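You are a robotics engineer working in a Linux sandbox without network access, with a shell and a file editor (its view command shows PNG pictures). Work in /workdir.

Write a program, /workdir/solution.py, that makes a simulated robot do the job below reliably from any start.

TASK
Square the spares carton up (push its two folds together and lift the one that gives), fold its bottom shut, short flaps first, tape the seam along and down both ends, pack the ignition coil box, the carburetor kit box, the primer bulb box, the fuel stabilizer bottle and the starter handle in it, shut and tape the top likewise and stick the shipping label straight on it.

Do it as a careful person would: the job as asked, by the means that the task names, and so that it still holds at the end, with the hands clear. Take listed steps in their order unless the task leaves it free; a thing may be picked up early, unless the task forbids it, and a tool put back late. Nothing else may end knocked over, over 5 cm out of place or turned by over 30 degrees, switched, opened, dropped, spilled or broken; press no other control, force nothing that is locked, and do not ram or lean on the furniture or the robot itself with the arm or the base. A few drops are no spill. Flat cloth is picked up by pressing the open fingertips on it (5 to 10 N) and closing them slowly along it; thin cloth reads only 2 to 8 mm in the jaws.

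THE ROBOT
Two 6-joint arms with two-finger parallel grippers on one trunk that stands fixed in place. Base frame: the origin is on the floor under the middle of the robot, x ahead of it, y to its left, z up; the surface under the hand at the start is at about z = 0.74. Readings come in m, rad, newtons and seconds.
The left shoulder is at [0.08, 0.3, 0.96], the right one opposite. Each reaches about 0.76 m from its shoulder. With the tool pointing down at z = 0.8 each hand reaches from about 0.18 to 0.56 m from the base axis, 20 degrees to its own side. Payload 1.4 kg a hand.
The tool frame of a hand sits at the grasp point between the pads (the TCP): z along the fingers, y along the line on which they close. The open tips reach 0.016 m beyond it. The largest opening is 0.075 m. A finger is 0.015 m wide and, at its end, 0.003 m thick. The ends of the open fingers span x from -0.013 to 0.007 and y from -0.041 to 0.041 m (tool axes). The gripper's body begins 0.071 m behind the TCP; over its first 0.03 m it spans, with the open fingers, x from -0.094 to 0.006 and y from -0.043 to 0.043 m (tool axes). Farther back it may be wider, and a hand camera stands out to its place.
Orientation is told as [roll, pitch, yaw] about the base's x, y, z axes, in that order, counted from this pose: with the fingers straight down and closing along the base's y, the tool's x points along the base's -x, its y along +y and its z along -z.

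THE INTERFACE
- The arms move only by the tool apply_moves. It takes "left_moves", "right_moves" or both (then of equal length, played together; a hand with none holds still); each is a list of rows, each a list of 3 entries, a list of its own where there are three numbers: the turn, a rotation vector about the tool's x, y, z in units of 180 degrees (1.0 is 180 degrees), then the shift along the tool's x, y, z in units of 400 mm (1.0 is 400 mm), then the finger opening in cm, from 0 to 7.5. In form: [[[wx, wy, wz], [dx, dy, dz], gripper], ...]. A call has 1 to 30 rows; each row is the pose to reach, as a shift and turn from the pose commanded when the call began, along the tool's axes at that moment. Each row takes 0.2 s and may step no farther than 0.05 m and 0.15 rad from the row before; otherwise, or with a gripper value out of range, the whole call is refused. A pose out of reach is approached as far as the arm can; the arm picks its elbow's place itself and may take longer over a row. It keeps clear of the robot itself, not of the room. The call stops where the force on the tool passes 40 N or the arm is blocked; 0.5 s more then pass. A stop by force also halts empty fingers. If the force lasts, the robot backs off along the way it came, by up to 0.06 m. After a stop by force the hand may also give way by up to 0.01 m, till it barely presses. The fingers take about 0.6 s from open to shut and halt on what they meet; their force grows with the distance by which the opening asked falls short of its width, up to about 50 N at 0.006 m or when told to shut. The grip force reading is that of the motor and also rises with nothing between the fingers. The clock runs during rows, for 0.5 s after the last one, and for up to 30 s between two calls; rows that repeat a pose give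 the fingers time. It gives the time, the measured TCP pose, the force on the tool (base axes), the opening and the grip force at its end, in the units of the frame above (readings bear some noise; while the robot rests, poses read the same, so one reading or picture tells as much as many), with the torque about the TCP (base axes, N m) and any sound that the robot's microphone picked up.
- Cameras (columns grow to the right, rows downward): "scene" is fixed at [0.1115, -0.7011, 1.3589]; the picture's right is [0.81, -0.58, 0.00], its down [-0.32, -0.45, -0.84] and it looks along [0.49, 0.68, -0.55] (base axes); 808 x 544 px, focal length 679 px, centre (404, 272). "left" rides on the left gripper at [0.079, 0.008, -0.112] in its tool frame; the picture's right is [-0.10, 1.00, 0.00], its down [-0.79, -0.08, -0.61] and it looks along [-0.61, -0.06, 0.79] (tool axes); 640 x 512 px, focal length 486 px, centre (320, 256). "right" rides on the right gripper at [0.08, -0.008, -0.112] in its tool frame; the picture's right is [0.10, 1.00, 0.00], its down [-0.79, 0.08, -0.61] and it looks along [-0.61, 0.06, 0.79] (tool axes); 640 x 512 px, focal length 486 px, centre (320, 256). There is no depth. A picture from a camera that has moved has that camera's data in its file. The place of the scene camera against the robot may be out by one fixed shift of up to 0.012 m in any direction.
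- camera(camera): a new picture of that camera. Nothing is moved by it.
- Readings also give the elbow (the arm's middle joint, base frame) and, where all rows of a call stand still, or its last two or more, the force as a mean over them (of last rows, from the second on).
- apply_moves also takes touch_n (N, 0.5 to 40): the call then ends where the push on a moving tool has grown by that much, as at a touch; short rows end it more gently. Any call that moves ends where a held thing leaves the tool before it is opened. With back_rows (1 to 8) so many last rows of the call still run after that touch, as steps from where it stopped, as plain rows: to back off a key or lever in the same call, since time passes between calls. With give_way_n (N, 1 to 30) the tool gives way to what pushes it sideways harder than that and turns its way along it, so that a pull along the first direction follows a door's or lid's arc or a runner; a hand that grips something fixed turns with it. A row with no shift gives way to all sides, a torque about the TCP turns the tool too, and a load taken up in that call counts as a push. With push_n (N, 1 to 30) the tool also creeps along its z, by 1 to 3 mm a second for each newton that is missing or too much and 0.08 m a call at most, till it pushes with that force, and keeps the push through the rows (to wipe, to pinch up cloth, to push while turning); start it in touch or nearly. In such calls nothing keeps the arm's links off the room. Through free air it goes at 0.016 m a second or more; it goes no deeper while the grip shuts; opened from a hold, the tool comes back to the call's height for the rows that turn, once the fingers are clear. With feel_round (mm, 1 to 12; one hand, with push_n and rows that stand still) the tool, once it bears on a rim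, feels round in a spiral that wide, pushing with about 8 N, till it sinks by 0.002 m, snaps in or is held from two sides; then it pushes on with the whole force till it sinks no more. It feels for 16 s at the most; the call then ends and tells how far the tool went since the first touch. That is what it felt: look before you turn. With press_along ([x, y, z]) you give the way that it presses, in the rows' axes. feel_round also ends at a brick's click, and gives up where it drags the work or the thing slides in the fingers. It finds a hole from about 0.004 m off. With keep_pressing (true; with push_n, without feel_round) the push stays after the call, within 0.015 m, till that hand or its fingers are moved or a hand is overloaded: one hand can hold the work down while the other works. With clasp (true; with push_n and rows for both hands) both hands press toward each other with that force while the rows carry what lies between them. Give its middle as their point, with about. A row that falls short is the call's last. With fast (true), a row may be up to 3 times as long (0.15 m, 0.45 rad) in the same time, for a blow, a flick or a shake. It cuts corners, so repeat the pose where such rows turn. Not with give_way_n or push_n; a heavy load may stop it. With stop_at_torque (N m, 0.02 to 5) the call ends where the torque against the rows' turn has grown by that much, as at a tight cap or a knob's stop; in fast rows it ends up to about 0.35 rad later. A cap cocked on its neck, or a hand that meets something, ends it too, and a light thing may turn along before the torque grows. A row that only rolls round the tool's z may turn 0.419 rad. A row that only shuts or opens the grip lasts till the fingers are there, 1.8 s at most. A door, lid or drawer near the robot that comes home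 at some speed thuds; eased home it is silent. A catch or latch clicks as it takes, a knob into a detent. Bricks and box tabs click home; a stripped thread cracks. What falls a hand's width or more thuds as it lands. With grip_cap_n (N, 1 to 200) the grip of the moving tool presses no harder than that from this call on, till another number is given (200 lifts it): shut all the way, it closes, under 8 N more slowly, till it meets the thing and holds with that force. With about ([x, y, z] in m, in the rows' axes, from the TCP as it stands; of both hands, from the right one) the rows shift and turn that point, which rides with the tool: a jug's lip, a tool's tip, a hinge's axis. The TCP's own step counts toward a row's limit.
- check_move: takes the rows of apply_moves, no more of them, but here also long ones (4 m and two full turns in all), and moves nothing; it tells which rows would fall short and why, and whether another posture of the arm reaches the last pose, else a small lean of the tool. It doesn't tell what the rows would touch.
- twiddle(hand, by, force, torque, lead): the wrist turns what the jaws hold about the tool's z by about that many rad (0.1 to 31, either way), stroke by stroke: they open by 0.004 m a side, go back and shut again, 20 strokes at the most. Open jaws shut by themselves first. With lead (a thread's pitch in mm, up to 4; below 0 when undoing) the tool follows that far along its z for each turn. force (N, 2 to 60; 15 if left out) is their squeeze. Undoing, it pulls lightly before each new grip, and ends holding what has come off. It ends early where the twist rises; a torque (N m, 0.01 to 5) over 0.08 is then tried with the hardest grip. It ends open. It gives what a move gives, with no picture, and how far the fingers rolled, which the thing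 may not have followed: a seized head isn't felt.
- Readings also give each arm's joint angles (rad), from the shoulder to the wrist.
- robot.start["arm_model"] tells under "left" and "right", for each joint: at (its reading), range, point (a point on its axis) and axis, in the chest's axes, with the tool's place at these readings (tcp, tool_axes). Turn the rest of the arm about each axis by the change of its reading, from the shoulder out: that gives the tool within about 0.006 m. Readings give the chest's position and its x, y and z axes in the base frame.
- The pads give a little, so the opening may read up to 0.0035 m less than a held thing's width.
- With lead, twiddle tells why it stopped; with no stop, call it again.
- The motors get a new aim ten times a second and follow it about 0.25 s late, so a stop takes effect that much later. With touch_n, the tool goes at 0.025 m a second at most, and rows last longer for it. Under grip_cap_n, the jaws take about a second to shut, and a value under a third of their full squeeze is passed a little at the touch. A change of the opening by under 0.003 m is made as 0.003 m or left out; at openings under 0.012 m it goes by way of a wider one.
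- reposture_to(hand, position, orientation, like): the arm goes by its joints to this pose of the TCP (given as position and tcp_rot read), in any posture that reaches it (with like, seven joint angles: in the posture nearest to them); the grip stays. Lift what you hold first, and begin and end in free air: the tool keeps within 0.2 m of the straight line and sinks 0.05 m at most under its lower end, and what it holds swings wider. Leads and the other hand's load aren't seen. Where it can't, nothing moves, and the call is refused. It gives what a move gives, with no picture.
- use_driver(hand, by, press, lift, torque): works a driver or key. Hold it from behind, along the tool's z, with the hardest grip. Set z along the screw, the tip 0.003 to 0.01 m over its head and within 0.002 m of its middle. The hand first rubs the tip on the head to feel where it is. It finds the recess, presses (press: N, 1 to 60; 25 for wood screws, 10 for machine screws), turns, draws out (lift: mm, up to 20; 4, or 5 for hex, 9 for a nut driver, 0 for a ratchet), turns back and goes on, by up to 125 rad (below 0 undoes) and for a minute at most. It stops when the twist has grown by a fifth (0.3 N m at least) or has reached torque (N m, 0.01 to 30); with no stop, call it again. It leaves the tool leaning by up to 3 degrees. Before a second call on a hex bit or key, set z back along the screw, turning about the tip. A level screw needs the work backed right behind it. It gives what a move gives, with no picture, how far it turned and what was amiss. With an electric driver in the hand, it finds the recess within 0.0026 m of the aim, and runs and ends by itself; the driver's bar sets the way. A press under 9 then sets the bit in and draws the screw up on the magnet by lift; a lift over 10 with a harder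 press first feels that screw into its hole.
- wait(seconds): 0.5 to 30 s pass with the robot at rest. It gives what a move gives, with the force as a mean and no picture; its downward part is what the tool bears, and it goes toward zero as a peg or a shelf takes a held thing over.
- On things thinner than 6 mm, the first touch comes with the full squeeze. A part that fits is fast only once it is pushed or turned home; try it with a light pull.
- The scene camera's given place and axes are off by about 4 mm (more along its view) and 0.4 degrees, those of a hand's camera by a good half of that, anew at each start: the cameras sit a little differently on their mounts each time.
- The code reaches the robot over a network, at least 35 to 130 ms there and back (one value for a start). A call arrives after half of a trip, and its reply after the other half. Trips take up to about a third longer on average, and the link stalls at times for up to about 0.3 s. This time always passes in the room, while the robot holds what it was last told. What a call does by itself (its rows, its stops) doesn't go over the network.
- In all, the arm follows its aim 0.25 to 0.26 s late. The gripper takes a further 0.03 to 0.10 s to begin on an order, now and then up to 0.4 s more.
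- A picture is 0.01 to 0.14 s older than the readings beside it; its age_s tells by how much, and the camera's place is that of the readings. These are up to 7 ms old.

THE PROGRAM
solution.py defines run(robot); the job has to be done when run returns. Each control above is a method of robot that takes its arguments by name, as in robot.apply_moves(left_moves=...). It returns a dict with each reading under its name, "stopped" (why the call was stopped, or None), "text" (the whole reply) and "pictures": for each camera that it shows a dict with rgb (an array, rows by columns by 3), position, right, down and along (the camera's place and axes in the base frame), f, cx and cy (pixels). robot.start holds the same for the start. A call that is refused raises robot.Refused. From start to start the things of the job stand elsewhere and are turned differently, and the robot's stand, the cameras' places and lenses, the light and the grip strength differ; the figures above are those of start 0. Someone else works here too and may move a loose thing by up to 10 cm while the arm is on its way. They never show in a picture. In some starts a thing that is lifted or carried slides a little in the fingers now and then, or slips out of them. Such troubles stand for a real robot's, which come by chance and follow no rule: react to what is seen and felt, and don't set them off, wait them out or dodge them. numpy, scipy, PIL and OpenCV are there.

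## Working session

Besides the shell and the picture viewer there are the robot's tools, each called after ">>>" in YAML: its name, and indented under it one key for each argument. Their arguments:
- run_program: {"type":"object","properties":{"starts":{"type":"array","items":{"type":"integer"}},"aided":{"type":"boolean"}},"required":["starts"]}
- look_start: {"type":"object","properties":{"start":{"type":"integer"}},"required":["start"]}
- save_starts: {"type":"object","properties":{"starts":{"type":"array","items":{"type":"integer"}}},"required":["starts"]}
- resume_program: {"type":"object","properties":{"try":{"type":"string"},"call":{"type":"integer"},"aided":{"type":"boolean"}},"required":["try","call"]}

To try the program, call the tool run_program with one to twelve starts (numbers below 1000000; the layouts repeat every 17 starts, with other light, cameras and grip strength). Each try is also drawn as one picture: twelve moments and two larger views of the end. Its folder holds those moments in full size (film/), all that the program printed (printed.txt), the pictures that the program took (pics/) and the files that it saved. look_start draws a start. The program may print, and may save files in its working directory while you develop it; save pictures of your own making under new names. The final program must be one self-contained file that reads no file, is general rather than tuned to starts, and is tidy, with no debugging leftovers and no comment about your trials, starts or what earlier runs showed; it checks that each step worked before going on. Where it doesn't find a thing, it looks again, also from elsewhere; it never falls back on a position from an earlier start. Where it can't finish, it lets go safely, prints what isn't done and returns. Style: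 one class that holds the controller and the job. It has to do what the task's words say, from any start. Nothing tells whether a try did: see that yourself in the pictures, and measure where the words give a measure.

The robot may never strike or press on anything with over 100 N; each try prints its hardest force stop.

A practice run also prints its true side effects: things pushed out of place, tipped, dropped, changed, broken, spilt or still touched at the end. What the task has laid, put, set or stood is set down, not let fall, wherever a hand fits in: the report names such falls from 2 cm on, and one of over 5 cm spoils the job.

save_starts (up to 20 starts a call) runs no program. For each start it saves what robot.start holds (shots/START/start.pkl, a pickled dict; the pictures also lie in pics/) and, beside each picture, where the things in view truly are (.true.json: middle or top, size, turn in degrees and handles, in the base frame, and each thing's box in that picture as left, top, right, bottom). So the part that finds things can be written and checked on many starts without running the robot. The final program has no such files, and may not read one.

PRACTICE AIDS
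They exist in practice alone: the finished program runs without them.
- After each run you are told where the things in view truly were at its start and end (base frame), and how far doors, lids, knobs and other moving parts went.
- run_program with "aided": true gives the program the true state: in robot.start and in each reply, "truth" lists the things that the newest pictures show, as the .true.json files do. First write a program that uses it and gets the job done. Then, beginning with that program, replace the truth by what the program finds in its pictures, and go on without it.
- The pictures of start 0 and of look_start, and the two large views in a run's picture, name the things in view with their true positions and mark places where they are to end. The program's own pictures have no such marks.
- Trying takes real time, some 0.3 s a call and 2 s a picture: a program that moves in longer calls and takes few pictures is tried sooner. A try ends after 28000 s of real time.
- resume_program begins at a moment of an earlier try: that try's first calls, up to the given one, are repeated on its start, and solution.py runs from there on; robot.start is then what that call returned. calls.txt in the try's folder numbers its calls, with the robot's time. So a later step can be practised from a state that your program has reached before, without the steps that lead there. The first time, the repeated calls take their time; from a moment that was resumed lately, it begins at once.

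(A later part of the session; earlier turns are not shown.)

```bash
cd /workdir; cat src/a_geo.py src/b_things.py
```

```text
"""Squares a flat carton up, shuts and tapes its bottom, packs it, shuts and tapes its top and labels it."""
import re
from itertools import product
from types import SimpleNamespace

import cv2
import numpy as np
from scipy.optimize import least_squares
from scipy.spatial.transform import Rotation

HANDS = ("left", "right")
SIDE = {"left": 1, "right": -1}
OTHER = {"left": "right", "right": "left"}
X, Y, UP = np.eye(3)
ZERO = np.zeros(3)
DOWN = np.diag([-1.0, 1.0, -1.0])
TABLE = 0.74

# The arms: which of the seven readings are real joints, how stiff they are (N m / rad), the lag that
# their friction leaves (rad) and how far they give beyond what their motors read (rad / N m).
JOINTS = [0, 1, 3, 4, 5, 6]
STIFFNESS = np.array([80.0, 80.0, 80.0, 10.0, 10.0, 10.0])
FRICTION = np.array([0.007, 0.007, 0.010, 0.009, 0.007, 0.009])
FLEX = np.radians([0.09, 0.09, 0.12, 0.3, 0.3, 0.3])
TIP = np.array([-0.003, 0.0, 0.016])
COLUMN, ARM_BALLS = np.array([0.06, 0.3, 0.0]), 11


# ---------------------------------------------------------------- geometry

def vec(*values):
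    return np.array(values, float)


def norm(v):
    return np.linalg.norm(v, axis=-1)


def unit(v):
    return v / (norm(v)[..., None] + 1e-12)


def sin(degrees):
    return np.sin(np.radians(degrees))


def cos(degrees):
    return np.cos(np.radians(degrees))


def wrap(degrees, period=360):
    return (degrees + period / 2) % period - period / 2


def heading(v):
    return np.degrees(np.arctan2(v[1], v[0]))


def level(degrees):
    """The level unit vector with this heading."""
    return vec(cos(degrees), sin(degrees), 0)


def turn(rotvec):
    return Rotation.from_rotvec(rotvec).as_matrix()


def about(axis, degrees):
    return turn(np.radians(degrees) * axis)


def rotvec_of(R):
    return Rotation.from_matrix(R).as_rotvec()


def frame(z, x):
    """The axes with z as given and x as near to the given as can be."""
    z = unit(z)
    x = unit(x - z * (x @ z))
    return np.stack([x, np.cross(z, x), z], 1)


def box_distance(points, boxes):
    """Signed distances of points (..., 3) from boxes (centre, axes, half sizes): (..., boxes)."""
    centre, axes, half = (np.array(part) for part in zip(*boxes))
    local = points @ axes.transpose(1, 0, 2).reshape(3, -1) - np.einsum("bi,bij->bj", centre, axes).ravel()
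    out = np.abs(local.reshape(*points.shape[:-1], -1, 3)) - half
    beyond = np.maximum(out, 0)
    return np.sqrt(np.einsum("...i,...i", beyond, beyond)) + np.minimum(out.max(-1), 0)


def moved(boxes, origin, axes):
    return [(origin + axes @ c, axes @ R, half) for c, R, half in boxes]


# ---------------------------------------------------------------- arms

def make_arm(model, chest, chest_axes):
    """An arm's geometry in the base frame, with its errors: joint offsets (6), base shift (3), camera mount (6)."""
    axis = unit(np.array(model["axis"])[JOINTS] @ chest_axes)
    return SimpleNamespace(
        at=np.array(model["at"])[JOINTS], range=np.array(model["range"])[JOINTS],
        point=np.array(model["point"])[JOINTS] @ chest_axes + chest, axis=axis,
        skew=np.array([np.cross(np.eye(3), a) for a in axis]),
        tcp=np.array(model["tcp"]) @ chest_axes + chest,
        tool=Rotation.from_matrix((np.array(model["tool_axes"]) @ chest_axes).T).as_matrix(), error=np.zeros(15))


def forward(arm, q):
    """For joint angles (n, 6): the tool's places and axes, and a point on each joint's axis and its direction."""
    d = np.atleast_2d(q) - arm.at
    R, t = np.broadcast_to(np.eye(3), (len(d), 3, 3)), np.zeros((len(d), 3))
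    points, axes = [], []
    for i, K in enumerate(arm.skew):
        points.append(R @ arm.point[i] + t)
        axes.append(R @ arm.axis[i])
        R = R @ (np.eye(3) + np.sin(d[:, i, None, None]) * K + (1 - np.cos(d[:, i, None, None])) * (K @ K))
        t = points[-1] - R @ arm.point[i]
    return R @ arm.tcp + t, R @ arm.tool, np.stack(points, 1), np.stack(axes, 1)


def inverse(arm, p, R):
    """Joint angles for tool poses (n, 3), (n, 3, 3) in closed form, and how far inside their ranges they lie."""
    p, R = np.atleast_2d(p), R.reshape(-1, 3, 3)
    across, z0 = arm.axis[1], arm.tool[:, 2]
    out0 = np.cross(across, UP)

    def planar(v):
        return v @ out0 + 1j * v[2]

    wrist0 = arm.point[5] + arm.axis[5] * ((arm.point[4] - arm.point[5]) @ arm.axis[5])
    upper, fore = planar(arm.point[2] - arm.point[1]), planar(arm.point[3] - arm.point[2])
    wrist = p + R @ (arm.tool.T @ (wrist0 - arm.tcp)) - arm.point[0]
    swing = np.arctan2(wrist[:, 1], wrist[:, 0])
    out = np.stack([np.cos(swing), np.sin(swing), 0 * swing], 1)
    z = R[:, :, 2]
    pitch = -np.angle(((z * out).sum(1) + 1j * z[:, 2]) / planar(z0))
    span = ((wrist * out).sum(1) + 1j * wrist[:, 2] - planar(wrist0 - arm.point[3]) * np.exp(-1j * pitch)
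            - planar(arm.point[1] - arm.point[0]))
    stretch = (abs(span) ** 2 - abs(upper) ** 2 - abs(fore) ** 2) / (2 * abs(upper) * abs(fore))
    elbow = np.arccos(np.clip(stretch, -1, 1)) + np.angle(fore / upper)
    shoulder = -np.angle(span / (upper + fore * np.exp(-1j * elbow)))
    yaw = np.arcsin(np.clip((z * np.cross(UP, out)).sum(1), -1, 1)) - np.arcsin(z0 @ across)
    link = planar(arm.axis[4]) * np.exp(-1j * pitch)
    link = out * link.real[:, None] + UP * link.imag[:, None]
    roll = np.angle((arm.axis[4] @ (arm.tool[:, 0] + 1j * arm.tool[:, 1])) / (link * (R[:, :, 0] + 1j * R[:, :, 1])).sum(1))
    q = arm.at + np.stack([
        np.sign(arm.axis[0, 2]) * (swing - np.arctan2(out0[1], out0[0])), shoulder, elbow, pitch - shoulder - elbow,
        yaw * np.sign(np.cross(arm.axis[4], z0) @ across), roll * np.sign(arm.axis[5] @ z0)], 1)
    middle = arm.range.mean(1)
    q = (q - middle + np.pi) % (2 * np.pi) - np.pi + middle
    margin = np.minimum(q - arm.range[:, 0], arm.range[:, 1] - q).min(1)
    return q, np.minimum(margin, 3 * (0.99 - stretch))


def joint_torques(points, axes, at, force):
    """The torques about the joints of a force (n, 3) that acts at (n, 3)."""
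    return (np.cross(axes, at[:, None] - points) * np.reshape(force, (-1, 1, 3))).sum(2)


def own_weight(arm, q):
    """The torques of the arm's own weight about its joints."""
    p, R, P, A = forward(arm, q)
    lumps = np.stack([(P[:, 1] + P[:, 2]) / 2, P[:, 2], (P[:, 2] + P[:, 3]) / 2, P[:, 3], P[:, 4], P[:, 5],
                      p + R @ vec(-0.04, 0, -0.08)], 1)
    mass = (vec(2, 2, 3, 3, 4, 5, 6) > np.arange(6)[:, None]) * vec(1, 0.4, 0.6, 0.4, 0.4, 0.4, 0.7)
    lever = mass @ lumps - mass.sum(1)[:, None] * P
    return -9.81 * (A[..., 0] * lever[..., 1] - A[..., 1] * lever[..., 0])


def hand_balls(side, opening):
    """Balls (x, y, z, radius) in the tool's axes that fill the hand; the first four are the fingertips."""
    gap = opening / 200
    balls = [(x, s * (gap + 0.0015), 0.0135, 0.0025) for s in (-1, 1) for x in (-0.006, 0.0)]
    for z, back, radius in ((0.003, -0.011, 0.003), (-0.008, -0.016, 0.004), (-0.02, -0.03, 0.006),
                            (-0.034, -0.05, 0.008), (-0.048, -0.068, 0.01), (-0.062, -0.086, 0.011)):
        for x in np.linspace(back + radius, 0.006 - radius, int((0.006 - back) / (2.6 * radius)) + 1):
            balls += [(x, s * (gap + radius), z, radius) for s in (-1, 1)]
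    balls += [(x, y, -0.086, 0.017) for x in (-0.079, -0.044, -0.009) for y in (-0.029, 0, 0.029)]
    balls += [(-0.044, 0, -0.115, 0.034), (-0.044, 0, -0.15, 0.034)]
    balls += [(0.01, side * 0.004, -0.125, 0.012), (0.035, side * 0.006, -0.125, 0.009),
              (0.058, side * 0.007, -0.124, 0.009), (0.087, side * 0.008, -0.123, 0.021)]
    return np.array(balls)


def arm_balls(arm, q, carried):
    """Centres (n, m, 3) and radii (m) of the balls that fill the hand with what it carries, and the arm."""
    p, R, P, A = forward(arm, q)
    upper, fore = P[:, 2] - P[:, 1], P[:, 3] - P[:, 2]
    crank = 0.06 * unit(np.cross(fore, A[:, 1]))
    wrist = p + R @ vec(-0.044, 0, -0.167)
    links = [P[:, 1] + f * upper for f in (0.3, 0.55, 0.8, 1.0)]
    links += [P[:, 2] + f * fore + (1 - f) * crank for f in (0.2, 0.4, 0.6, 0.8, 1.0)]
    links += [(P[:, 3] + wrist) / 2, wrist + 0.055 * unit(P[:, 4] - wrist)]
    centres = np.concatenate([p[:, None] + carried[:, :3] @ R.transpose(0, 2, 1), np.stack(links, 1)], 1)
    return centres + arm.error[6:9], np.r_[carried[:, 3], 0.04, 0.04, 0.04, 0.048, 0.048, np.full(6, 0.038)]


def tool_turns(step=10, rolls=24):
    """Tool orientations spread evenly over all that point down or about level."""
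    count = int(41253 / step ** 2)
    height = 1 - 2 * (np.arange(count) + 0.5) / count
    aims = [frame(level(137.508 * i) * np.sqrt(1 - h * h) + h * UP, X + 0.01 * Y) for i, h in enumerate(height) if h < 0.1]
    return (np.array(aims)[:, None] @ turn(np.outer(np.arange(rolls) * 2 * np.pi / rolls, UP))).reshape(-1, 3, 3)


def touching(point, normal, R):
    """The TCP's place at which the shut fingertips, turned as R (..., 3, 3), touch a face at this point."""
    reach = 0.004 * np.abs(normal @ R[..., 0].T) + 0.003 * np.abs(normal @ R[..., 1].T)
    return point - R @ TIP + np.multiply.outer(reach, normal)


# ---------------------------------------------------------------- the things of the job

LENGTH, WIDTH, HEIGHT, CARD, FLAP = 0.21, 0.15, 0.096, 0.0035, 0.075
BOTTOM, TOP = 0, 1
LONG, SHORT = (0, 2), (1, 3)
CREASE = (0.3, 0.23)
FURNITURE = [(vec(0.5, 0, TABLE - 0.05), np.eye(3), vec(0.6, 0.9, 0.05)),
             (vec(0.05, 0, 0.8), np.eye(3), vec(0.125, 0.445, 0.065)),
             (vec(0.02, 0, 1.3), np.eye(3), vec(0.05, 0.05, 0.5))]

# The tape gun as it lies on its side: x from the handle to the roller, z up from the table.
ROLLER, ROLLER_RADIUS = vec(0.1425, -0.048, 0.031), 0.012
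ROLL, HANDLE = vec(0.039, 0.008, 0.031), vec(-0.0875, -0.0185, 0.0285)
GUN_BOXES = [(HANDLE, np.eye(3), vec(0.066, 0.011, 0.017)), (ROLL, np.eye(3), vec(0.05, 0.05, 0.027)),
             (vec(0.115, -0.027, 0.028), about(UP, -40), vec(0.047, 0.017, 0.028))]
GUN_GRIP, GUN_GRIP_TURN = vec(-0.04, -0.0185, 0.023), np.diag([1.0, -1.0, -1.0])
GUN_WEIGHT, GUN_MIDDLE = 4.5, vec(0.022, -0.006, 0.028)

# The spares in the order of packing: their sizes, and their places on the carton's floor (along, across, up).
# The ends stay low and the middle narrow, so that the short flaps can be creased down into the carton.
SPARES = {"fuel stabilizer bottle": (vec(0.088, 0.044, 0.026), vec(0.046, -0.032, 0)),
          "carburetor kit box": (vec(0.075, 0.048, 0.024), vec(-0.044, -0.031, 0)),
          "ignition coil box": (vec(0.085, 0.052, 0.036), vec(0, 0.031, 0)),
          "starter handle": (vec(0.078, 0.044, 0.02), vec(0, -0.031, 0.026)),
          "primer bulb box": (vec(0.05, 0.04, 0.032), vec(0, 0.031, 0.036))}

SPARE_SQUEEZE = 15

# The label's feeder has its front toward -y, and the label juts out over it.
LABEL, LABEL_END, PINCH = vec(0.076, 0.114, 0), vec(0, -0.083, 0.075), 0.014
SHAPES = {name: [(size[2] / 2 * UP, np.eye(3), size / 2)] for name, (size, _) in SPARES.items()}
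SHAPES["tape gun"] = GUN_BOXES
SHAPES["label feeder"] = [(0.0375 * UP, np.eye(3), vec(0.06, 0.059, 0.0375))]
SHAPES["leaflet"] = [(vec(0, -0.035, 0.133), about(X, -25), vec(0.21, 0.004, 0.146)),
                     (vec(0, 0.03, 0.09), np.eye(3), vec(0.15, 0.065, 0.09))]


def make_thing(origin, axes):
    return SimpleNamespace(origin=origin, axes=axes)


def make_carton(origin, axes, skew=90.0, flaps=None):
    """A carton: x along it, z to its top, the front wall at +y. Flaps: bottom and top of front, right, back, left."""
    return SimpleNamespace(origin=origin, axes=axes, skew=skew, flaps=np.zeros((2, 4)) if flaps is None else flaps)


def altered(thing, **changes):
    return SimpleNamespace(**{**vars(thing), **changes})


def bent(carton, end, flaps, angle):
    angles = carton.flaps.copy()
    angles[end, list(flaps)] = angle
    return altered(carton, flaps=angles)


def walls(carton):
    """For each wall: its middle, the direction along it, the direction into the carton and half its length."""
    rise = WIDTH * vec(cos(carton.skew), -sin(carton.skew), 0)
    a, b = vec(-LENGTH / 2, WIDTH / 2, 0), vec(LENGTH / 2, WIDTH / 2, 0)
    corners = carton.origin + np.array([a, b, b + rise, a + rise, a]) @ carton.axes.T
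    along = unit(np.diff(corners, axis=0))
    inward = np.cross(along, carton.axes[:, 2])
    return (corners[:-1] + corners[1:]) / 2 - inward * CARD / 2, along, inward, vec(LENGTH, WIDTH, LENGTH, WIDTH) / 2


def flap_frame(carton, end, wall, angle):
    """A flap's hinge, the direction from there to its edge, and its outer face's normal."""
    middle, _, inward, _ = walls(carton)
    out = (2 * end - 1) * carton.axes[:, 2]
    hinge = middle[wall] + out * (HEIGHT / 2 - CARD * (wall % 2))
    return hinge, out * cos(angle) + inward[wall] * sin(angle), out * sin(angle) - inward[wall] * cos(angle)


def panels(carton):
    """The four walls, the four bottom flaps and the four top flaps as boxes."""
    middle, along, inward, half = walls(carton)
    z, rim = carton.axes[:, 2], HEIGHT / 2 - CARD * (np.arange(4) % 2)
    boxes = [(middle[i], np.stack([along[i], z, inward[i]], 1), vec(half[i], rim[i], CARD / 2)) for i in range(4)]
    for end, i in product((BOTTOM, TOP), range(4)):
        out, c, s = (2 * end - 1) * z, cos(carton.flaps[end, i]), sin(carton.flaps[end, i])
        edge = out * c + inward[i] * s
        boxes.append((middle[i] + out * rim[i] + edge * FLAP / 2, np.stack([along[i], edge, out * s - inward[i] * c], 1),
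                      vec(half[i] - 0.003, FLAP / 2, CARD / 2)))
    return boxes


def lowest(boxes):
    return min(c[2] - np.abs(R[2]) @ half for c, R, half in boxes)


def standing(carton, **changes):
    """The carton, changed, at the height at which it rests on the table."""
    carton = altered(carton, **changes)
    return altered(carton, origin=carton.origin + (TABLE - lowest(panels(carton))) * UP)


def gun_balls():
    """Balls that fill the gun, in the axes of the tool that holds it."""
    balls = [(*(HANDLE + x * X), 0.018) for x in (-0.05, -0.02, 0.01, 0.04)]
    balls += [(*(ROLL + 0.036 * level(a) + z * UP), 0.018) for a in range(0, 360, 45) for z in (-0.012, 0.012)]
    balls += [(*(ROLLER + vec(x, y, z)), 0.012) for x, y in ((0, 0), (-0.022, 0.016), (-0.045, 0.025))
              for z in (-0.018, 0, 0.014)]
    balls = np.array(balls)
    return np.c_[(balls[:, :3] - GUN_GRIP) @ GUN_GRIP_TURN, balls[:, 3]]


def gun_pose(roller, travel, lean):
    """The tool pose that puts the roller here, rolling along travel, with the gun's nose leading by lean degrees."""
    axes = frame(np.cross(UP, travel), travel * sin(lean) - UP * cos(lean))
    return roller + axes @ (GUN_GRIP - ROLLER), axes @ GUN_GRIP_TURN


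def spare_balls(name, place, axes):
    """Balls that fill a spare, in the axes of a tool that has this place and these axes in the spare's."""
    size = SPARES[name][0]
    corners = np.array(list(product((-1, 0, 1), (-1, 1), (0,)))) * (size - size[2]) / 2 + size[2] / 2 * UP
    return np.c_[(corners - place) @ axes, np.full(len(corners), size[2] / 2 + 0.002)]
```

```bash
cd /workdir; cat src/d_move.py
```

```text
class Packer:
    """The controller of both arms, and the job."""

    def __init__(self, robot):
        self.robot, self.reading = robot, robot.start
        chest, chest_axes = np.array(self.reading["chest position"]), np.array(self.reading["chest axes"])
        self.arm = {h: make_arm(self.reading["arm_model"][h], chest, chest_axes) for h in HANDS}
        self.hand = {h: SimpleNamespace(grip=7.5, contact=TIP, weight=0.0, middle=ZERO, held=np.zeros((0, 4)))
                     for h in HANDS}
        self.turns, self.random = tool_turns(), np.random.default_rng(0)
        self.things, self.carton = {}, None
        for h in HANDS:
            self.resync(h)

    # ------------------------------------------------------------ where the arms are

    def angles(self, h):
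        return np.array(self.reading[h + "_joint angles"])[JOINTS]

    def commanded(self, h):
        """The pose that the motors are aiming at, from the torques that they give."""
        arm, q = self.arm[h], self.angles(h)
        p, _, P, A = forward(arm, q)
        torques = joint_torques(P, A, p, self.reading[h + "_ft_force"]) + A @ self.reading[h + "_wrist_torque"]
        p, R, _, _ = forward(arm, q - torques / STIFFNESS)
        return p[0], R[0]

    def read_pose(self, h):
        turned = Rotation.from_euler("xyz", self.reading[h + "_tcp_rot"]).as_matrix()
        return np.array(self.reading[h + "_position"]), turned @ DOWN

    def load_torques(self, h, q, push):
        """The torques about the joints of what the hand carries and of the answer to its push."""
        hand = self.hand[h]
        p, R, P, A = forward(self.arm[h], q)
        return joint_torques(P, A, p + R @ hand.middle, -hand.weight * UP) - joint_torques(P, A, p + R @ hand.contact, push)

    def posture(self, h):
        """The joint angles as they truly are."""
        arm, q = self.arm[h], self.angles(h)
        return q + arm.error[:6] + FLEX * (own_weight(arm, q) + self.load_torques(h, q, self.hand[h].push))[0]

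    def pose_at(self, h, q):
        p, R, _, _ = forward(self.arm[h], q)
        return p[0] + self.arm[h].error[6:9], R[0]

    def pose(self, h):
        return self.pose_at(h, self.posture(h))

    def aim(self, h):
        return self.pose_at(h, self.hand[h].q)

    def point(self, h):
        """Where the point that the hand works with is."""
        p, R = self.pose(h)
        return p + R @ self.hand[h].contact

    def felt(self, h):
        """The force with which the hand pushes, from how far it has stayed behind its aim."""
        hand = self.hand[h]
        p, R, P, A = forward(self.arm[h], hand.q)
        levers = np.cross(A[0], p + R @ hand.contact - P[0]) / (STIFFNESS * FRICTION)[:, None]
        return hand.push + np.linalg.lstsq(levers, (hand.q - self.posture(h)) / FRICTION, rcond=None)[0]

    def solve(self, h, p, R):
        return inverse(self.arm[h], p - self.arm[h].error[6:9], R)

    def resync(self, h):
        hand = self.hand[h]
        hand.push, hand.lag, hand.trim = ZERO, np.zeros(6), np.zeros(6)
        hand.q, hand.command = self.posture(h), self.read_pose(h)

    # ------------------------------------------------------------ moving

    def play(self, rows, **options):
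        """Runs {hand: (postures, grips, pushes)}, with aims that make up for load, friction and the arms' errors."""
        aims, lags = {}, {}
        for h, (q, grip, push) in rows.items():
            arm, hand = self.arm[h], self.hand[h]
            load, lags[h] = self.load_torques(h, q, push), [hand.lag]
            for step in np.diff(q, axis=0, prepend=[hand.q]):
                lags[h].append(np.clip(lags[h][-1] + step / 0.002, -1, 1))
            motors = (q - arm.error[:6] - FLEX * (own_weight(arm, q) + load) - load / STIFFNESS
                      + FRICTION * lags[h][1:] + hand.trim)
            p, R, _, _ = forward(arm, np.clip(motors, arm.range[:, 0] + 0.01, arm.range[:, 1] - 0.01))
            aims[h] = np.r_[[hand.command[0]], p], np.r_[[hand.command[1]], R]
        shifts = {h: np.diff(p, axis=0) for h, (p, _) in aims.items()}
        turns = {h: rotvec_of(R[:-1].transpose(0, 2, 1) @ R[1:]) for h, (_, R) in aims.items()}
        parts = np.max([np.maximum(norm(shifts[h]) / 0.048, norm(turns[h]) / 0.145) for h in rows], 0).astype(int) + 1
        index, share = np.repeat(np.arange(len(parts)), parts), np.concatenate([np.arange(1, n + 1) / n for n in parts])
        aims = {h: (p[index] + shifts[h][index] * share[:, None], R[index] @ turn(turns[h][index] * share[:, None]))
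                for h, (p, R) in aims.items()}
        first = 0
        while first < len(index):
            steps = {}
            for h, (p, R) in aims.items():
                p0, R0 = self.hand[h].command
                steps[h] = rotvec_of(R0.T @ R[first:first + 30]) / np.pi, (p[first:first + 30] - p0) @ R0 / 0.4
            wide = np.flatnonzero(np.max([norm(w) for w, _ in steps.values()], 0) > 0.9)
            count = wide[0] if len(wide) else min(30, len(index) - first)
            self.reading = self.robot.apply_moves(**options, **{
                h + "_moves": [[w[k].tolist(), d[k].tolist(), float(rows[h][1][index[first + k]])] for k in range(count)]
                for h, (w, d) in steps.items()})
            short = re.search(r"out of reach.*?row (\d+)", self.reading["text"])
            first += int(short[1]) if short else count
            for h, (q, grip, push) in rows.items():
                hand, k = self.hand[h], index[first - 1]
                hand.q, hand.grip, hand.push, hand.lag = q[k], grip[k], push[k], lags[h][k + 1]
                hand.command = aims[h][0][first - 1], aims[h][1][first - 1]
            reset = [h for h in HANDS if self.reading["stopped"] or f"{h} hand out of reach" in self.reading["text"]]
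            for h in reset:
                self.resync(h)
            if reset:
                return False
        return True

    def move(self, ways, speed=0.12, hold=0, **options):
        """Moves along straight lines through {hand: [(p, R, grip, push), ...]}; what is left out or None stays."""
        last = {h: (*self.aim(h), self.hand[h].grip, self.hand[h].push) for h in ways}
        rows = {h: [] for h in ways}
        for i in range(max(len(way) for way in ways.values())):
            ends = {}
            for h, way in ways.items():
                given = (*way[min(i, len(way) - 1)], None, None, None)
                ends[h] = [old if new is None else new for old, new in zip(last[h], given)]
            turns = {h: rotvec_of(last[h][1].T @ ends[h][1]) for h in ways}
            count = 1 + int(max(max(norm(ends[h][0] - last[h][0]) / (0.2 * speed), norm(turns[h]) / min(0.12, 2 * speed),
                                    norm(ends[h][3] - last[h][3]) / 2.5) for h in ways))
            for h, share in product(ways, np.arange(1, count + 1) / count):
                (p0, R0, _, f0), (p1, _, grip, f1) = last[h], ends[h]
                rows[h].append((p0 + (p1 - p0) * share, R0 @ turn(turns[h] * share), grip, f0 + (f1 - f0) * share))
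            last = ends
        for h in ways:
            p, R, grip, push = (np.array(part) for part in zip(*rows[h] + rows[h][-1:] * hold))
            q, margin = self.solve(h, p, R)
            if margin.min() < min(-0.04, margin[0] - 0.02):
                raise RuntimeError(f"the {h} hand can't reach where it has to go")
            rows[h] = q, grip, push
        return self.play(rows, **options)

    def settle(self, *hands, within=0.0012):
        """Trims the aims till the hands have come to rest where they should."""
        for _ in range(3):
            rows = {}
            for h in hands:
                hand, (p, R) = self.hand[h], self.aim(h)
                if norm(self.point(h) - p - R @ hand.contact) > within:
                    miss = hand.q - self.posture(h)
                    hand.trim = hand.trim + np.where(np.abs(miss) > 0.0015, miss, 0)
                    rows[h] = np.array([hand.q] * 2), [hand.grip] * 2, np.array([hand.push] * 2)
            if not rows or not self.play(rows):
                return

    def nudge(self, h, shift=ZERO, grip=None, push=None, **options):
        return self.move({h: [(self.aim(h)[0] + shift, None, grip, push)]}, **options)

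    def wait(self, seconds):
        self.reading = self.robot.wait(seconds=seconds)

    # ------------------------------------------------------------ keeping clear

    def obstacles(self, *without):
        things = {name: moved(SHAPES[name], thing.origin, thing.axes) for name, thing in self.things.items()}
        things["carton"] = panels(self.carton) if self.carton else []
        return FURNITURE + [box for name, boxes in things.items() if name not in without for box in boxes]

    def balls(self, h, q=None, grip=None):
        hand = self.hand[h]
        carried = np.r_[hand_balls(SIDE[h], hand.grip if grip is None else grip), hand.held]
        return arm_balls(self.arm[h], hand.q if q is None else q, carried)

    @staticmethod
    def gaps(balls, boxes, other=None):
        """How far each ball (n, m) is from the boxes and from the other arm's balls."""
        centres, radii = balls
        low, high = centres.min((0, 1)) - 0.09, centres.max((0, 1)) + 0.09
        near = [b for b in boxes if (np.abs(b[0] - (low + high) / 2) < (high - low) / 2 + np.abs(b[1]) @ b[2]).all()]
        gap = box_distance(centres, near).min(-1) if near else np.full(centres.shape[:2], 0.1)
        if other is not None:
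            there, sizes = other[0][0], other[1]
            square = (centres ** 2).sum(-1)[..., None] - 2 * centres @ there.T + (there ** 2).sum(-1)
            gap = np.minimum(gap, (np.sqrt(np.maximum(square, 0)) - sizes).min(-1) - 0.008)
        hand = centres[:, :-ARM_BALLS]
        columns = np.hypot(hand[..., 0] - COLUMN[0], np.abs(hand[..., 1]) - COLUMN[1]) - 0.075
        gap[:, :-ARM_BALLS] = np.minimum(gap[:, :-ARM_BALLS], columns + np.maximum(hand[..., 2] - 1.05, 0))
        return gap - radii

    def ease(self, h, p, R, grip, boxes, touched=(), other=None):
        """Rates tool poses: 1 and more is at ease, under 0 is out of reach or in the way of something.

        The fingertips may touch the boxes named so, and the rest of the hand needs less room the nearer it is to them."""
        q, margin = self.solve(h, p, R)
        rating = (margin - 0.02) / 0.12
        for chunk in np.array_split(np.flatnonzero(rating > 0), 1 + (rating > 0).sum() // 200):
            if len(chunk):
                balls = self.balls(h, q[chunk], grip)
                away = norm(balls[0][0][:, None] - balls[0][0][:4]).min(1)
                need = np.minimum(0.002 + 0.2 * away, 0.015)
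                room = np.minimum(self.gaps(balls, boxes, other) / np.maximum(need, 0.006),
                                  np.where(away > 0, (self.gaps(balls, touched) + 0.001) / need, 9))
                rating[chunk] = np.minimum(rating[chunk], room.min(1))
        return rating

    def best(self, h, stages, costs, grip=0):
        """The best candidate and its worth. A stage: the candidates' poses, the boxes to avoid and to touch, other balls."""
        rating = np.full(len(costs), 1.3)
        for p, R, *_ in stages:
            rating = np.minimum(rating, (self.solve(h, p, R)[1] - 0.02) / 0.12)
        order = np.argsort(costs - rating)
        order = order[rating[order] > 0]
        found, worth = None, -np.inf
        for first in range(0, len(order), 150):
            keep = order[first:first + 150]
            for p, R, *around in stages:
                keep = keep[(rating[keep] > 0) & (rating[keep] - costs[keep] > worth)]
                if len(keep):
                    rating[keep] = np.minimum(rating[keep], self.ease(h, p[keep], R[keep], grip, *around))
            for k in keep[rating[keep] > 0]:
                if rating[k] - costs[k] > worth:
                    found, worth = k, rating[k] - costs[k]
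        return found, worth

    def route(self, h, goal, grip, without=()):
        """Postures that lead to the goal posture clear of everything, or None."""
        start, boxes, other = self.hand[h].q, self.obstacles(*without), self.balls(OTHER[h])
        grip = max(grip, self.hand[h].grip)
        ends = self.balls(h, np.array([start, goal]), grip)
        end_gaps = self.gaps(ends, boxes, other)

        def line(a, b):
            return np.linspace(a, b, int(np.abs(b - a).max() / 0.04) + 2)[1:]

        def clear(a, b):
            balls = self.balls(h, line(a, b), grip)
            need = np.min([gap - 0.002 + 0.15 * norm(balls[0] - at) for at, gap in zip(ends[0], end_gaps)], 0)
            return (self.gaps(balls, boxes, other) > np.minimum(need, 0.022)).all()

        def around(q):
            p, R = self.pose_at(h, q)
            shifts = [ZERO] + [d * way for d in (0.04, 0.08, 0.15) for way in (UP, -R[:, 2], unit(UP - R[:, 2]))]
            near, margin = self.solve(h, p + np.array(shifts), np.array([R] * len(shifts)))
            return [q] + [n for n in near[1:][margin[1:] > 0.02] if clear(q, n)]

        def length(nodes):
            return np.abs(np.diff(nodes, axis=0) * vec(2, 2, 1.5, 1, 1, 0.8)).max(1).sum()

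        if clear(start, goal):
            return line(start, goal)
        outs, ins, limits = around(start), around(goal), self.arm[h].range
        ways = [[start, a, b, goal] for a in outs for b in ins]
        for spread in [0] + [0.3] * 3 + [0.6] * 4:
            if spread:
                vias = np.clip((start + goal) / 2 + self.random.normal(vec(0, -0.3, -0.3, 0.3, 0, 0), spread, (40, 6)),
                               limits[:, 0] + 0.1, limits[:, 1] - 0.1)
                vias = vias[self.gaps(self.balls(h, vias, grip), boxes, other).min(1) > 0.03]
                ways = [[start, outs[self.random.integers(len(outs))], via, ins[self.random.integers(len(ins))], goal]
                        for via in vias]
            for way in sorted(ways, key=length):
                if all(clear(a, b) for a, b in zip(way[1:-2], way[2:-1])):
                    return np.concatenate([line(a, b) for a, b in zip(way, way[1:])])
        return None

    def travel(self, h, p, R, grip=None, without=()):
        """Takes a hand to a pose through free air."""
        hand = self.hand[h]
        grip = hand.grip if grip is None else grip
        goal, margin = self.solve(h, p, R)
        for _ in range(3):
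            way = self.route(h, goal[0], grip, without) if margin[0] > -0.02 else None
            if way is None:
                break
            way = np.r_[[hand.q], way]
            places, axes, _, _ = forward(self.arm[h], way)
            steps = np.max([norm(np.diff(places, axis=0)) / 0.045, np.abs(np.diff(way, axis=0)).max(1) / 0.14,
                            norm(rotvec_of(axes[:-1].transpose(0, 2, 1) @ axes[1:])) / 0.135], 0)
            run = np.r_[0, np.cumsum(steps + 1e-9)]
            at = np.r_[np.linspace(0, max(run[-1] - 0.4, 0), int(run[-1]) + 2)[1:], run[-1]]
            q = np.stack([np.interp(at, run, joint) for joint in way.T], 1)
            hand.trim = np.zeros(6)
            if self.play({h: (q, [grip] * len(q), np.zeros((len(q), 3)))}):
                return
        raise RuntimeError(f"the {h} hand found no free way")

    def reach(self, ways):
        """Takes both hands to the beginnings of their ways, in whichever order works."""
        for first in sorted(ways, key=lambda h: -norm(self.aim(h)[0] - ways[OTHER[h]][0][0]))[::-1]:
            if self.route(first, self.solve(first, *ways[first][0][:2])[0][0], ways[first][0][2]) is not None:
                break
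        else:
            self.park(OTHER[first])
        for h in (first, OTHER[first]):
            self.travel(h, *ways[h][0][:3])

    def park(self, h):
        out = 35 * SIDE[h]
        self.travel(h, COLUMN * vec(1, SIDE[h], 1) + 0.25 * level(out) + 1.05 * UP, about(UP, out) @ about(Y, -25) @ DOWN)
```

```bash
cd /workdir; cat src/e_square.py src/f_job.py
```

```text
    # ------------------------------------------------------------ squaring the carton up

    @staticmethod
    def fold_pose(carton, h, skew, gap=0.0, rise=0.0, push=ZERO):
        """The pose in which a hand's shut tips bear with their leading corner on its fold of the lying carton."""
        along = level(heading(carton.axes[:, 0]))
        tip = (carton.origin + carton.axes[:, 1] * WIDTH / 2) * vec(1, 1, 0) + (TABLE + rise) * UP
        tip = tip - SIDE[h] * (LENGTH / 2 + 0.003 + gap) * along
        if h == "right":
            tip = tip + WIDTH * (along * cos(skew) + UP * sin(skew)) + 0.0015 * UP
        lean = np.interp(skew, [110, 150], [66, 78]) if h == "right" else 60
        R = frame(SIDE[h] * along * cos(lean) - UP * sin(lean), np.cross(along, UP))
        return tip - R @ TIP, R, 0, push

    def square_worth(self, carton):
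        boxes = self.obstacles("carton")[1:]
        poses = [(h, skew, gap) for h in HANDS for skew, gap in ((0, 0.015), (45, 0), (90, 0), (140, 0))]
        return min(self.ease(h, *self.fold_pose(carton, h, skew, gap)[:2], 0, boxes, FURNITURE[:0])[0] for h, skew, gap in poses)

    def square(self, rise, force):
        """Pushes the folds together, lifts the right one, and bends the walls past square so that they stay."""
        carton, off = self.carton, {h: np.zeros(3) for h in HANDS}
        along = level(heading(carton.axes[:, 0]))
        across, skew = np.cross(UP, along), carton.skew if carton.skew > 8 else 2

        def at(h, *args, **options):
            p, *rest = self.fold_pose(carton, h, *args, **options)
            return p + off[h], *rest

        def miss(h, skew):
            p, R = at(h, skew)[:2]
            return self.point(h) - p - R @ TIP

        def lift(skews, speed):
            """Takes the right fold along its arc, and tells whether it has come along."""
            ways = {"left": [], "right": []}
            for skew in skews:
                wall = along * cos(skew) + UP * sin(skew)
                push = np.interp(skew, [2, 12], [0, 2]) * np.cross(wall, across) - wall * np.interp(skew, [20, 90], [force, 8])
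                ways["left"].append(at("left", 0, push=-along * (push @ along) - 4 * UP))
                ways["right"].append(at("right", skew, push=push))
            moved_on = self.move(ways, speed=speed)
            spot = WIDTH * wall + miss("right", skew) - along * (miss("left", 0) @ along)
            off["right"] -= 0.3 * across * (spot @ across)
            print("   lift %d: r %.4f skew %.0f" % (skew, norm(spot), np.degrees(np.arctan2(spot[2], spot @ along))), self.felt("right").round(1), (1e3 * miss("left", 0)).round(1))
            return moved_on and abs(np.hypot(spot @ along, spot[2]) - WIDTH) < 0.011

        self.reach({h: [at(h, skew, 0.015, 0.03)] for h in HANDS})
        self.move({h: [at(h, skew, 0.014, 0.004)] for h in HANDS}, speed=0.06)
        self.move({h: [at(h, skew, 0.014, -0.005 * (h == "right"), -4 * UP * (h == "left" or skew < 8))] for h in HANDS}, speed=0.03, hold=2)
        if skew < 8:
            off["right"][2] = miss("right", 0)[2] + rise - WIDTH * sin(skew)
        self.move({"left": [at("left", 0, 0.004, push=along - 4 * UP)], "right": [at("right", skew, 0.008)]}, speed=0.03, hold=1)
        self.settle("right", within=0.001)
        self.move({"left": [at("left", 0, push=4 * along - 4 * UP)], "right": [at("right", skew, -0.014)]}, speed=0.02, hold=1)
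        self.rep()
        for h in HANDS:
            off[h] += along * (miss(h, skew) @ along)
        steps = [([skew], 0.02)] + [(np.arange(max(a, skew), b + 1, 5), speed) for a, b, speed in (
            (5, 10, 0.015), (15, 25, 0.03), (30, 45, 0.05), (50, 70, 0.06), (75, 95, 0.06)) if b > skew]
        if abs((off["right"] - off["left"]) @ along) < 0.016 and all(lift(*step) for step in steps):
            off["right"][2] = 0.002
            self.move({"right": [at("right", 97, push=-6 * UP)]}, hold=1)
            self.move({"left": [at("left", 0, 0.02, 0.02), at("left", 0, 0.1, 0.15)]})
            self.move({"right": [at("right", skew, push=-5 * UP) for skew in range(100, 146, 5)]}, speed=0.05)
            self.trace("over")
            self.wait(2)
            self.move({"right": [at("right", skew, push=-2 * UP) for skew in range(140, 94, -5)]
                       + [at("right", 90, 0, 0.012), at("right", 85, 0, 0.04)]}, speed=0.05)
            self.carton = altered(carton, skew=87.0)
        else:
            self.move({h: [(None, None, None, ZERO), (self.aim(h)[0] - 0.03 * SIDE[h] * along + 0.02 * UP,)] for h in HANDS}, speed=0.05)

    # ------------------------------------------------------------ the carton

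    def pair(self, options, stages_of):
        """The best of several ways to share a job between both hands: the way, and each hand's candidate."""
        found, worth = None, -np.inf
        for option in options:
            first, second = sorted(HANDS, key=lambda h: self.best(h, *stages_of(option, h))[1])
            stages, costs = stages_of(option, first)
            a, worth_a = self.best(first, stages, costs)
            if a is None or worth_a < worth:
                continue
            others = [self.balls(first, self.solve(first, p[a], R[a])[0], 0) for p, R, *_ in stages]
            stages, costs = stages_of(option, second)
            b, worth_b = self.best(second, [(*stage, other) for stage, other in zip(stages, others)], costs)
            if b is not None and min(worth_a, worth_b) > worth:
                found, worth = (option, {first: a, second: b}), min(worth_a, worth_b)
        return found, worth

    def plan_carry(self, start, goal, height=0.0):
        """How both hands clasp the carton by two walls and take it to the goal: their ways and the plan's worth."""
        spin = rotvec_of(goal.axes @ start.axes.T)
        count = 2 + int(np.degrees(norm(spin)) / 8)
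        cartons = [standing(start, origin=start.origin + (goal.origin - start.origin) * f, axes=turn(spin * f) @ start.axes)
                   for f in np.linspace(0, 1, count)]
        cartons = [start] + [altered(c, origin=c.origin + 0.014 * UP) for c in cartons] + [goal]
        boxes, grid = self.obstacles("carton"), list(product(range(0, 360, 6), (46, 52, 58, 64), (1, -1)))
        costs = np.array([abs(lean - 54) / 60 for _, lean, _ in grid])

        def poses(normal, carton, gap, rows=slice(None)):
            arounds = [(about(normal, a) @ UP, lean, flip) for a, lean, flip in grid[rows]]
            R = carton.axes @ np.array([frame(u * sin(lean) - normal * cos(lean), flip * np.cross(normal, u))
                                        for u, lean, flip in arounds])
            spot = normal * (np.abs(normal) @ vec(LENGTH, WIDTH, 0) / 2 + CARD + gap) + height * start.axes[2, 2] * UP
            return touching(carton.origin + carton.axes @ spot, carton.axes @ normal, R), R

        def stages_of(normal, h):
            some = [(start, 0.025), (goal, 0.025)] + [(c, 0) for c in [start, goal] + cartons[1:-1:3] + cartons[-2:-1]]
            return [(*poses(normal * SIDE[h], c, gap), boxes, panels(c)) for c, gap in some], costs

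        normals = [n for n in (X, -X, Y, -Y) if max(abs(c.axes[2] @ n) for c in (start, goal)) < 0.3
                   and (start.axes + goal.axes)[1] @ n > 0.3]
        found, worth = self.pair(normals, stages_of)
        if found is None:
            return None, worth
        normal, picks = found
        print('    clasp', normal, {h: grid[k] for h, k in picks.items()}, round(worth, 2))
        steps = [(start, 0.025, 0), (start, 0, 0)] + [(c, 0, 1) for c in cartons] + [(goal, 0, 0), (goal, 0.025, 0)]
        return {h: [(*(part[0] for part in poses(normal * SIDE[h], c, gap, slice(k, k + 1))), 0,
                     -firm * SIDE[h] * c.axes @ normal) for c, gap, firm in steps] for h, k in picks.items()}, worth

    def carry(self, ways, goal, squeeze=7.0):
        ways = {h: [(p, R, grip, push * squeeze) for p, R, grip, push in way] for h, way in ways.items()}
        self.reach(ways)
        self.move({h: way[1:3] for h, way in ways.items()}, speed=0.05, hold=1)
        self.move({h: way[3:-3] for h, way in ways.items()}, speed=0.1)
        self.move({h: way[-3:] for h, way in ways.items()}, speed=0.05)
        self.carton = goal

    def stand(self, end, bearing):
        """Stands the carton at the work place with this end up and its length at this bearing."""
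        for _ in range(8):
            carton = self.carton
            rise, now = (2 * end - 1) * carton.axes[2, 2], heading(carton.axes[:, 0])
            if rise > 0.9 and abs(wrap(bearing - now, 180)) < 8 and norm((carton.origin - self.place)[:2]) < 0.025:
                return
            tips = [tip for tip in (90, -90) if (2 * end - 1) * (carton.axes @ about(X, tip))[2, 2] > rise + 0.5]
            if tips:
                options = [(tip, b) for b in (min(bearing, 90), 90) for tip in tips] + [(0, 90)] * bool(abs(wrap(now - 90, 180)) > 8)
            else:
                options = [(0, bearing)] + [(0, now + wrap(bearing - now, 180) / 2)] * bool(abs(wrap(bearing - now, 180)) > 20)
            plans = []
            for tip, b in dict.fromkeys(options):
                goal = standing(carton, origin=self.place, axes=about(UP, wrap(b - now, 180)) @ carton.axes @ about(X, tip))
                plans.append((*self.plan_carry(carton, goal), goal))
                print("   carry plan", tip, b, plans[-1][1])
                if plans[-1][1] > 0.35:
                    break
            ways, _, goal = max(plans, key=lambda plan: plan[1])
            if ways is None:
                raise RuntimeError("the carton can't be clasped")
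            self.carry(ways, goal)
            self.see_carton()
        raise RuntimeError("the carton didn't come to stand as it should")

    # ------------------------------------------------------------ the flaps

    def plan_flap(self, h, carton, end, wall, stages, radius, side=1, aside=0.0, other=None, fence=()):
        """How a hand bears on a flap, from outside (side 1) or from inside (-1).

        A stage gives the flap's angle (None: at rest), the tips' gap from it and their distance from the hinge."""
        turns, follow = np.concatenate([self.turns] * 2), np.repeat([0.0, 0.3], len(self.turns))
        rest, boxes = carton.flaps[end, wall], self.obstacles("carton") + list(fence)

        def poses(rows, angle, gap=0.0, out=radius):
            angle = 0 if out < 0 else rest if angle is None else angle
            hinge, edge, face = flap_frame(carton, end, wall, angle)
            R = turn(np.outer(follow[rows], np.radians(angle) * np.cross(face, edge))) @ turns[rows]
            point = hinge + out * edge + side * (CARD / 2 + gap) * face + aside * walls(carton)[1][wall % 2]
            return touching(point, side * face, R), R, side * face

        def at(angle, gap=0.0, out=radius, force=0.0):
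            p, R, face = poses(slice(k, k + 1), angle, gap, out)
            return p[0], R[0], 0, -face * force

        k, worth = self.best(h, [(*poses(slice(None), *stage)[:2], boxes,
                                  panels(bent(carton, end, [wall], rest if stage[0] is None else stage[0])), other) for stage in stages],
                             0.3 * (1 + side * turns[:, :, 2] @ flap_frame(carton, end, wall, side * 60)[2])
                             + 2 * np.maximum(np.abs(turns[:, :, 2] @ flap_frame(carton, end, wall, 0)[2]) - 0.62, 0))
        return SimpleNamespace(hand=h, end=end, wall=wall, side=side, radius=radius, at=at, worth=worth, rest=rest, angle=rest,
                               force=CREASE[wall % 2] / radius)

    def balls_at(self, h, p, R, grip=0, *_):
        return self.balls(h, self.solve(h, p, R)[0], grip)

    def plan_short_flaps(self, end, stages, radius, side):
        """Each hand's work on the short flap of its side. The arms keep to their sides of the carton's middle."""
        near, far = sorted(SHORT, key=lambda i: -walls(self.carton)[0][i][1])
        fence = [(self.carton.origin, self.carton.axes, vec(0.001, 0.4, 0.6))]
        plans = [max((self.plan_flap(h, self.carton, end, wall, stages, radius, side, aside, fence=fence)
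                      for aside in (0, 0.02, -0.02)), key=lambda work: work.worth) for h, wall in zip(HANDS, (near, far))]
        return self.choose([plans], "the short flaps are out of reach")

    @staticmethod
    def choose(plans, trouble):
        """The plan whose worst part is the best."""
        plans = [plan for plan in plans if min(part.worth for part in plan) > -np.inf]
        if not plans:
            raise RuntimeError(trouble)
        print("   plans", [[round(float(part.worth), 2) for part in plan] for plan in plans])
        return max(plans, key=lambda plan: min(part.worth for part in plan))

    def sweep(self, works, goal):
        """Pushes flaps on step by step, each time with the force that the last step took. An idle hand takes that force up."""
        bearing = self.hand[OTHER[works[0].hand]].push[2] * UP
        for step in range(10):
            ways, gains = {}, []
            for work in works:
                hinge, edge, face = flap_frame(self.carton, work.end, work.wall, 0)
                spot = self.point(work.hand) - hinge
                spot = spot @ edge - 1j * (spot @ face)
                now = np.angle(spot, deg=True) + work.side * np.degrees((CARD / 2 + 0.003) / work.radius)
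                force = np.clip(self.felt(work.hand) @ work.at(now, force=1)[3], 0.5 * work.force, 1.4 * work.force)
                print("   sweep", work.hand, round(now), "r %.3f" % abs(spot), "f %.1f" % force, self.felt(work.hand).round(1))
                left = work.side * (goal - now)
                if step in (1, 2) and abs(work.rest) < 15 and self.felt(work.hand) @ work.at(now, force=1)[3] < 0.35 * work.force:
                    return False
                if left > 4 and abs(spot) > 0.03:
                    ways[work.hand] = [work.at(now + work.side * min(22, left + 3) * f / 3, force=force) for f in (1, 2, 3)]
                    gains.append(work.side * (now - work.angle))
                work.angle, work.rest = now, max(work.rest, 0.5 * now * (step > 1))
            if not ways or step > 1 and max(gains) < 2.5:
                break
            if len(works) == 1:
                ways[OTHER[work.hand]] = [(None, None, None, bearing - way[3] * vec(1, 1, 0)) for way in ways[work.hand]]
            self.move(ways, speed=0.07)
        return all(work.side * (goal - work.angle) < 12 for work in works)

    @staticmethod
    def release(work):
        """The way on which a hand lets its flap spring back."""
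        return [work.at(work.angle * f) for f in np.linspace(0.95, 0.5, 5)] + [work.at(0.45 * work.angle, 0.015)]

    def let_spring(self, works, seconds):
        """Holds the flaps till their creases have set, and lets them go."""
        self.trace("bent")
        self.wait(seconds)
        self.move({work.hand: self.release(work) for work in works}, speed=0.06)
        for work in works:
            self.carton = bent(self.carton, work.end, [work.wall], 0.58 * work.angle)

    def splay(self):
        """Bends the short top flaps out, so that a hand fits into the carton."""
        stages = [(None, 0.012), (None, 0.012, FLAP + 0.02), (-18,), (-45,), (-80,)]
        works = self.plan_short_flaps(TOP, stages, 0.056, -1)
        self.reach({work.hand: [work.at(*stages[1])] for work in works})
        self.move({work.hand: [work.at(*stages[0]), work.at(None)] for work in works}, speed=0.06)
        self.settle(*HANDS, within=0.003)
        self.sweep(works, -80)
        self.let_spring(works, 4)

    def fold_short(self, end, angle):
        """Bends the short flaps in: each by itself while the other hand backs the far wall, then both on to the angle."""
        back, off = (None, 0, -0.016), (None, 0.015, -0.016)
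        works = left, right = self.plan_short_flaps(end, [(90,), (angle,), (45,), (None,), (None, 0.02), back, off], 0.052, 1)
        self.reach({"left": [left.at(None, 0.02)], "right": [right.at(*off)]})
        self.move({"left": [left.at(None)], "right": [right.at(*back)]}, speed=0.05)
        self.settle(*HANDS, within=0.003)
        self.trace("start")
        self.sweep([left], 90)
        around = [left.at(20, 0.02), left.at(0, 0.015, 0.02), left.at(*off)]
        self.move({"left": self.release(left) + around + [left.at(*back)],
                   "right": [(None, None, None, ZERO)] * 6 + [right.at(*off), right.at(None, 0.015), right.at(None)]}, speed=0.09)
        self.settle(*HANDS, within=0.003)
        self.sweep([right], 90)
        self.move({"left": around[::-1] + [left.at(45, 0.005)], "right": [(None, None, None, -right.force * UP)]}, speed=0.09)
        self.sweep(works, 90)
        self.sweep(works, angle)
        self.let_spring(works, 8)

    def plan_straddle(self, h, end, first):
        """How a hand's open fingers hold both short flaps down, clear of the long flap that comes first."""
        carton, toward = bent(self.carton, end, SHORT, 90), walls(self.carton)[2][first]
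        grid = list(product(range(10, 31, 4), (0.016, 0.02, 0.024, 0.028)))
        R = np.array([frame(toward * sin(tilt) - UP * cos(tilt), -toward) for tilt, _ in grid])
        p = touching(carton.origin + HEIGHT / 2 * UP + np.outer([beyond for _, beyond in grid], toward), UP, R)
        stages = [(p + rise * UP, R, self.obstacles("carton"), panels(bent(carton, end, [first], angle)))
                  for rise, angle in ((0, 0), (0, 45), (0, 70), (0.05, 0))]
        k, worth = self.best(h, stages, np.zeros(len(grid)), 7.5)
        print("   straddle", h, first, k is not None and grid[k], worth)
        return SimpleNamespace(hand=h, pose=(p[k], R[k], 7.5), worth=worth)

    def fold_long(self, end):
        """One hand holds the short flaps down while the other lays a long flap over them; then it lays the second."""
        carton, plans = bent(self.carton, end, SHORT, 90), []
        stages = [(90,), (45,), (None,), (None, 0.02)]
        for h, wall in product(HANDS, LONG):
            straddle = self.plan_straddle(h, end, wall)
            for aside in (0, 0.03, -0.03) if straddle.worth > 0 else ():
                first = self.plan_flap(OTHER[h], carton, end, wall, stages, 0.055, 1, aside, self.balls_at(h, *straddle.pose))
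                if first.worth > 0:
                    plans.append((straddle, first, self.plan_flap(h, bent(carton, end, [wall], 90), end, 2 - wall, stages, 0.055,
                                                                  other=self.balls_at(OTHER[h], *first.at(90)))))
        straddle, first, second = self.choose(plans, "the long flaps are out of reach")
        h, (p, R, _) = straddle.hand, straddle.pose
        self.reach({h: [(p + 0.045 * UP, R, 7.5)], first.hand: [first.at(None, 0.02)]})
        self.move({h: [(p + 0.028 * UP,)]}, speed=0.05)
        self.settle(h)
        self.trace("above", h)
        self.move({h: [(p - 0.007 * UP, None, None, -5 * UP)], first.hand: [first.at(None)]}, speed=0.04, hold=1)
        self.trace("straddled", h)
        if not self.sweep([first], 90):
            self.move({h: [(None, None, None, ZERO), (p + 0.045 * UP,)], first.hand: [first.at(None, 0.02)]}, speed=0.05)
            return
        self.move({h: [(None, None, None, ZERO), (p + 0.02 * UP,), (p + 0.03 * UP - 0.06 * R[:, 2],)],
                   first.hand: [first.at(91, force=11)]}, speed=0.07)
        self.carton = bent(carton, end, [first.wall], 90)
        self.trace("first")
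        self.travel(h, *second.at(None, 0.02)[:3])
        self.move({h: [second.at(None)]}, speed=0.05)
        self.sweep([second], 90)
        self.move({work.hand: [work.at(91, force=9)] for work in (first, second)})
        self.let_spring([first, second], 4)
```

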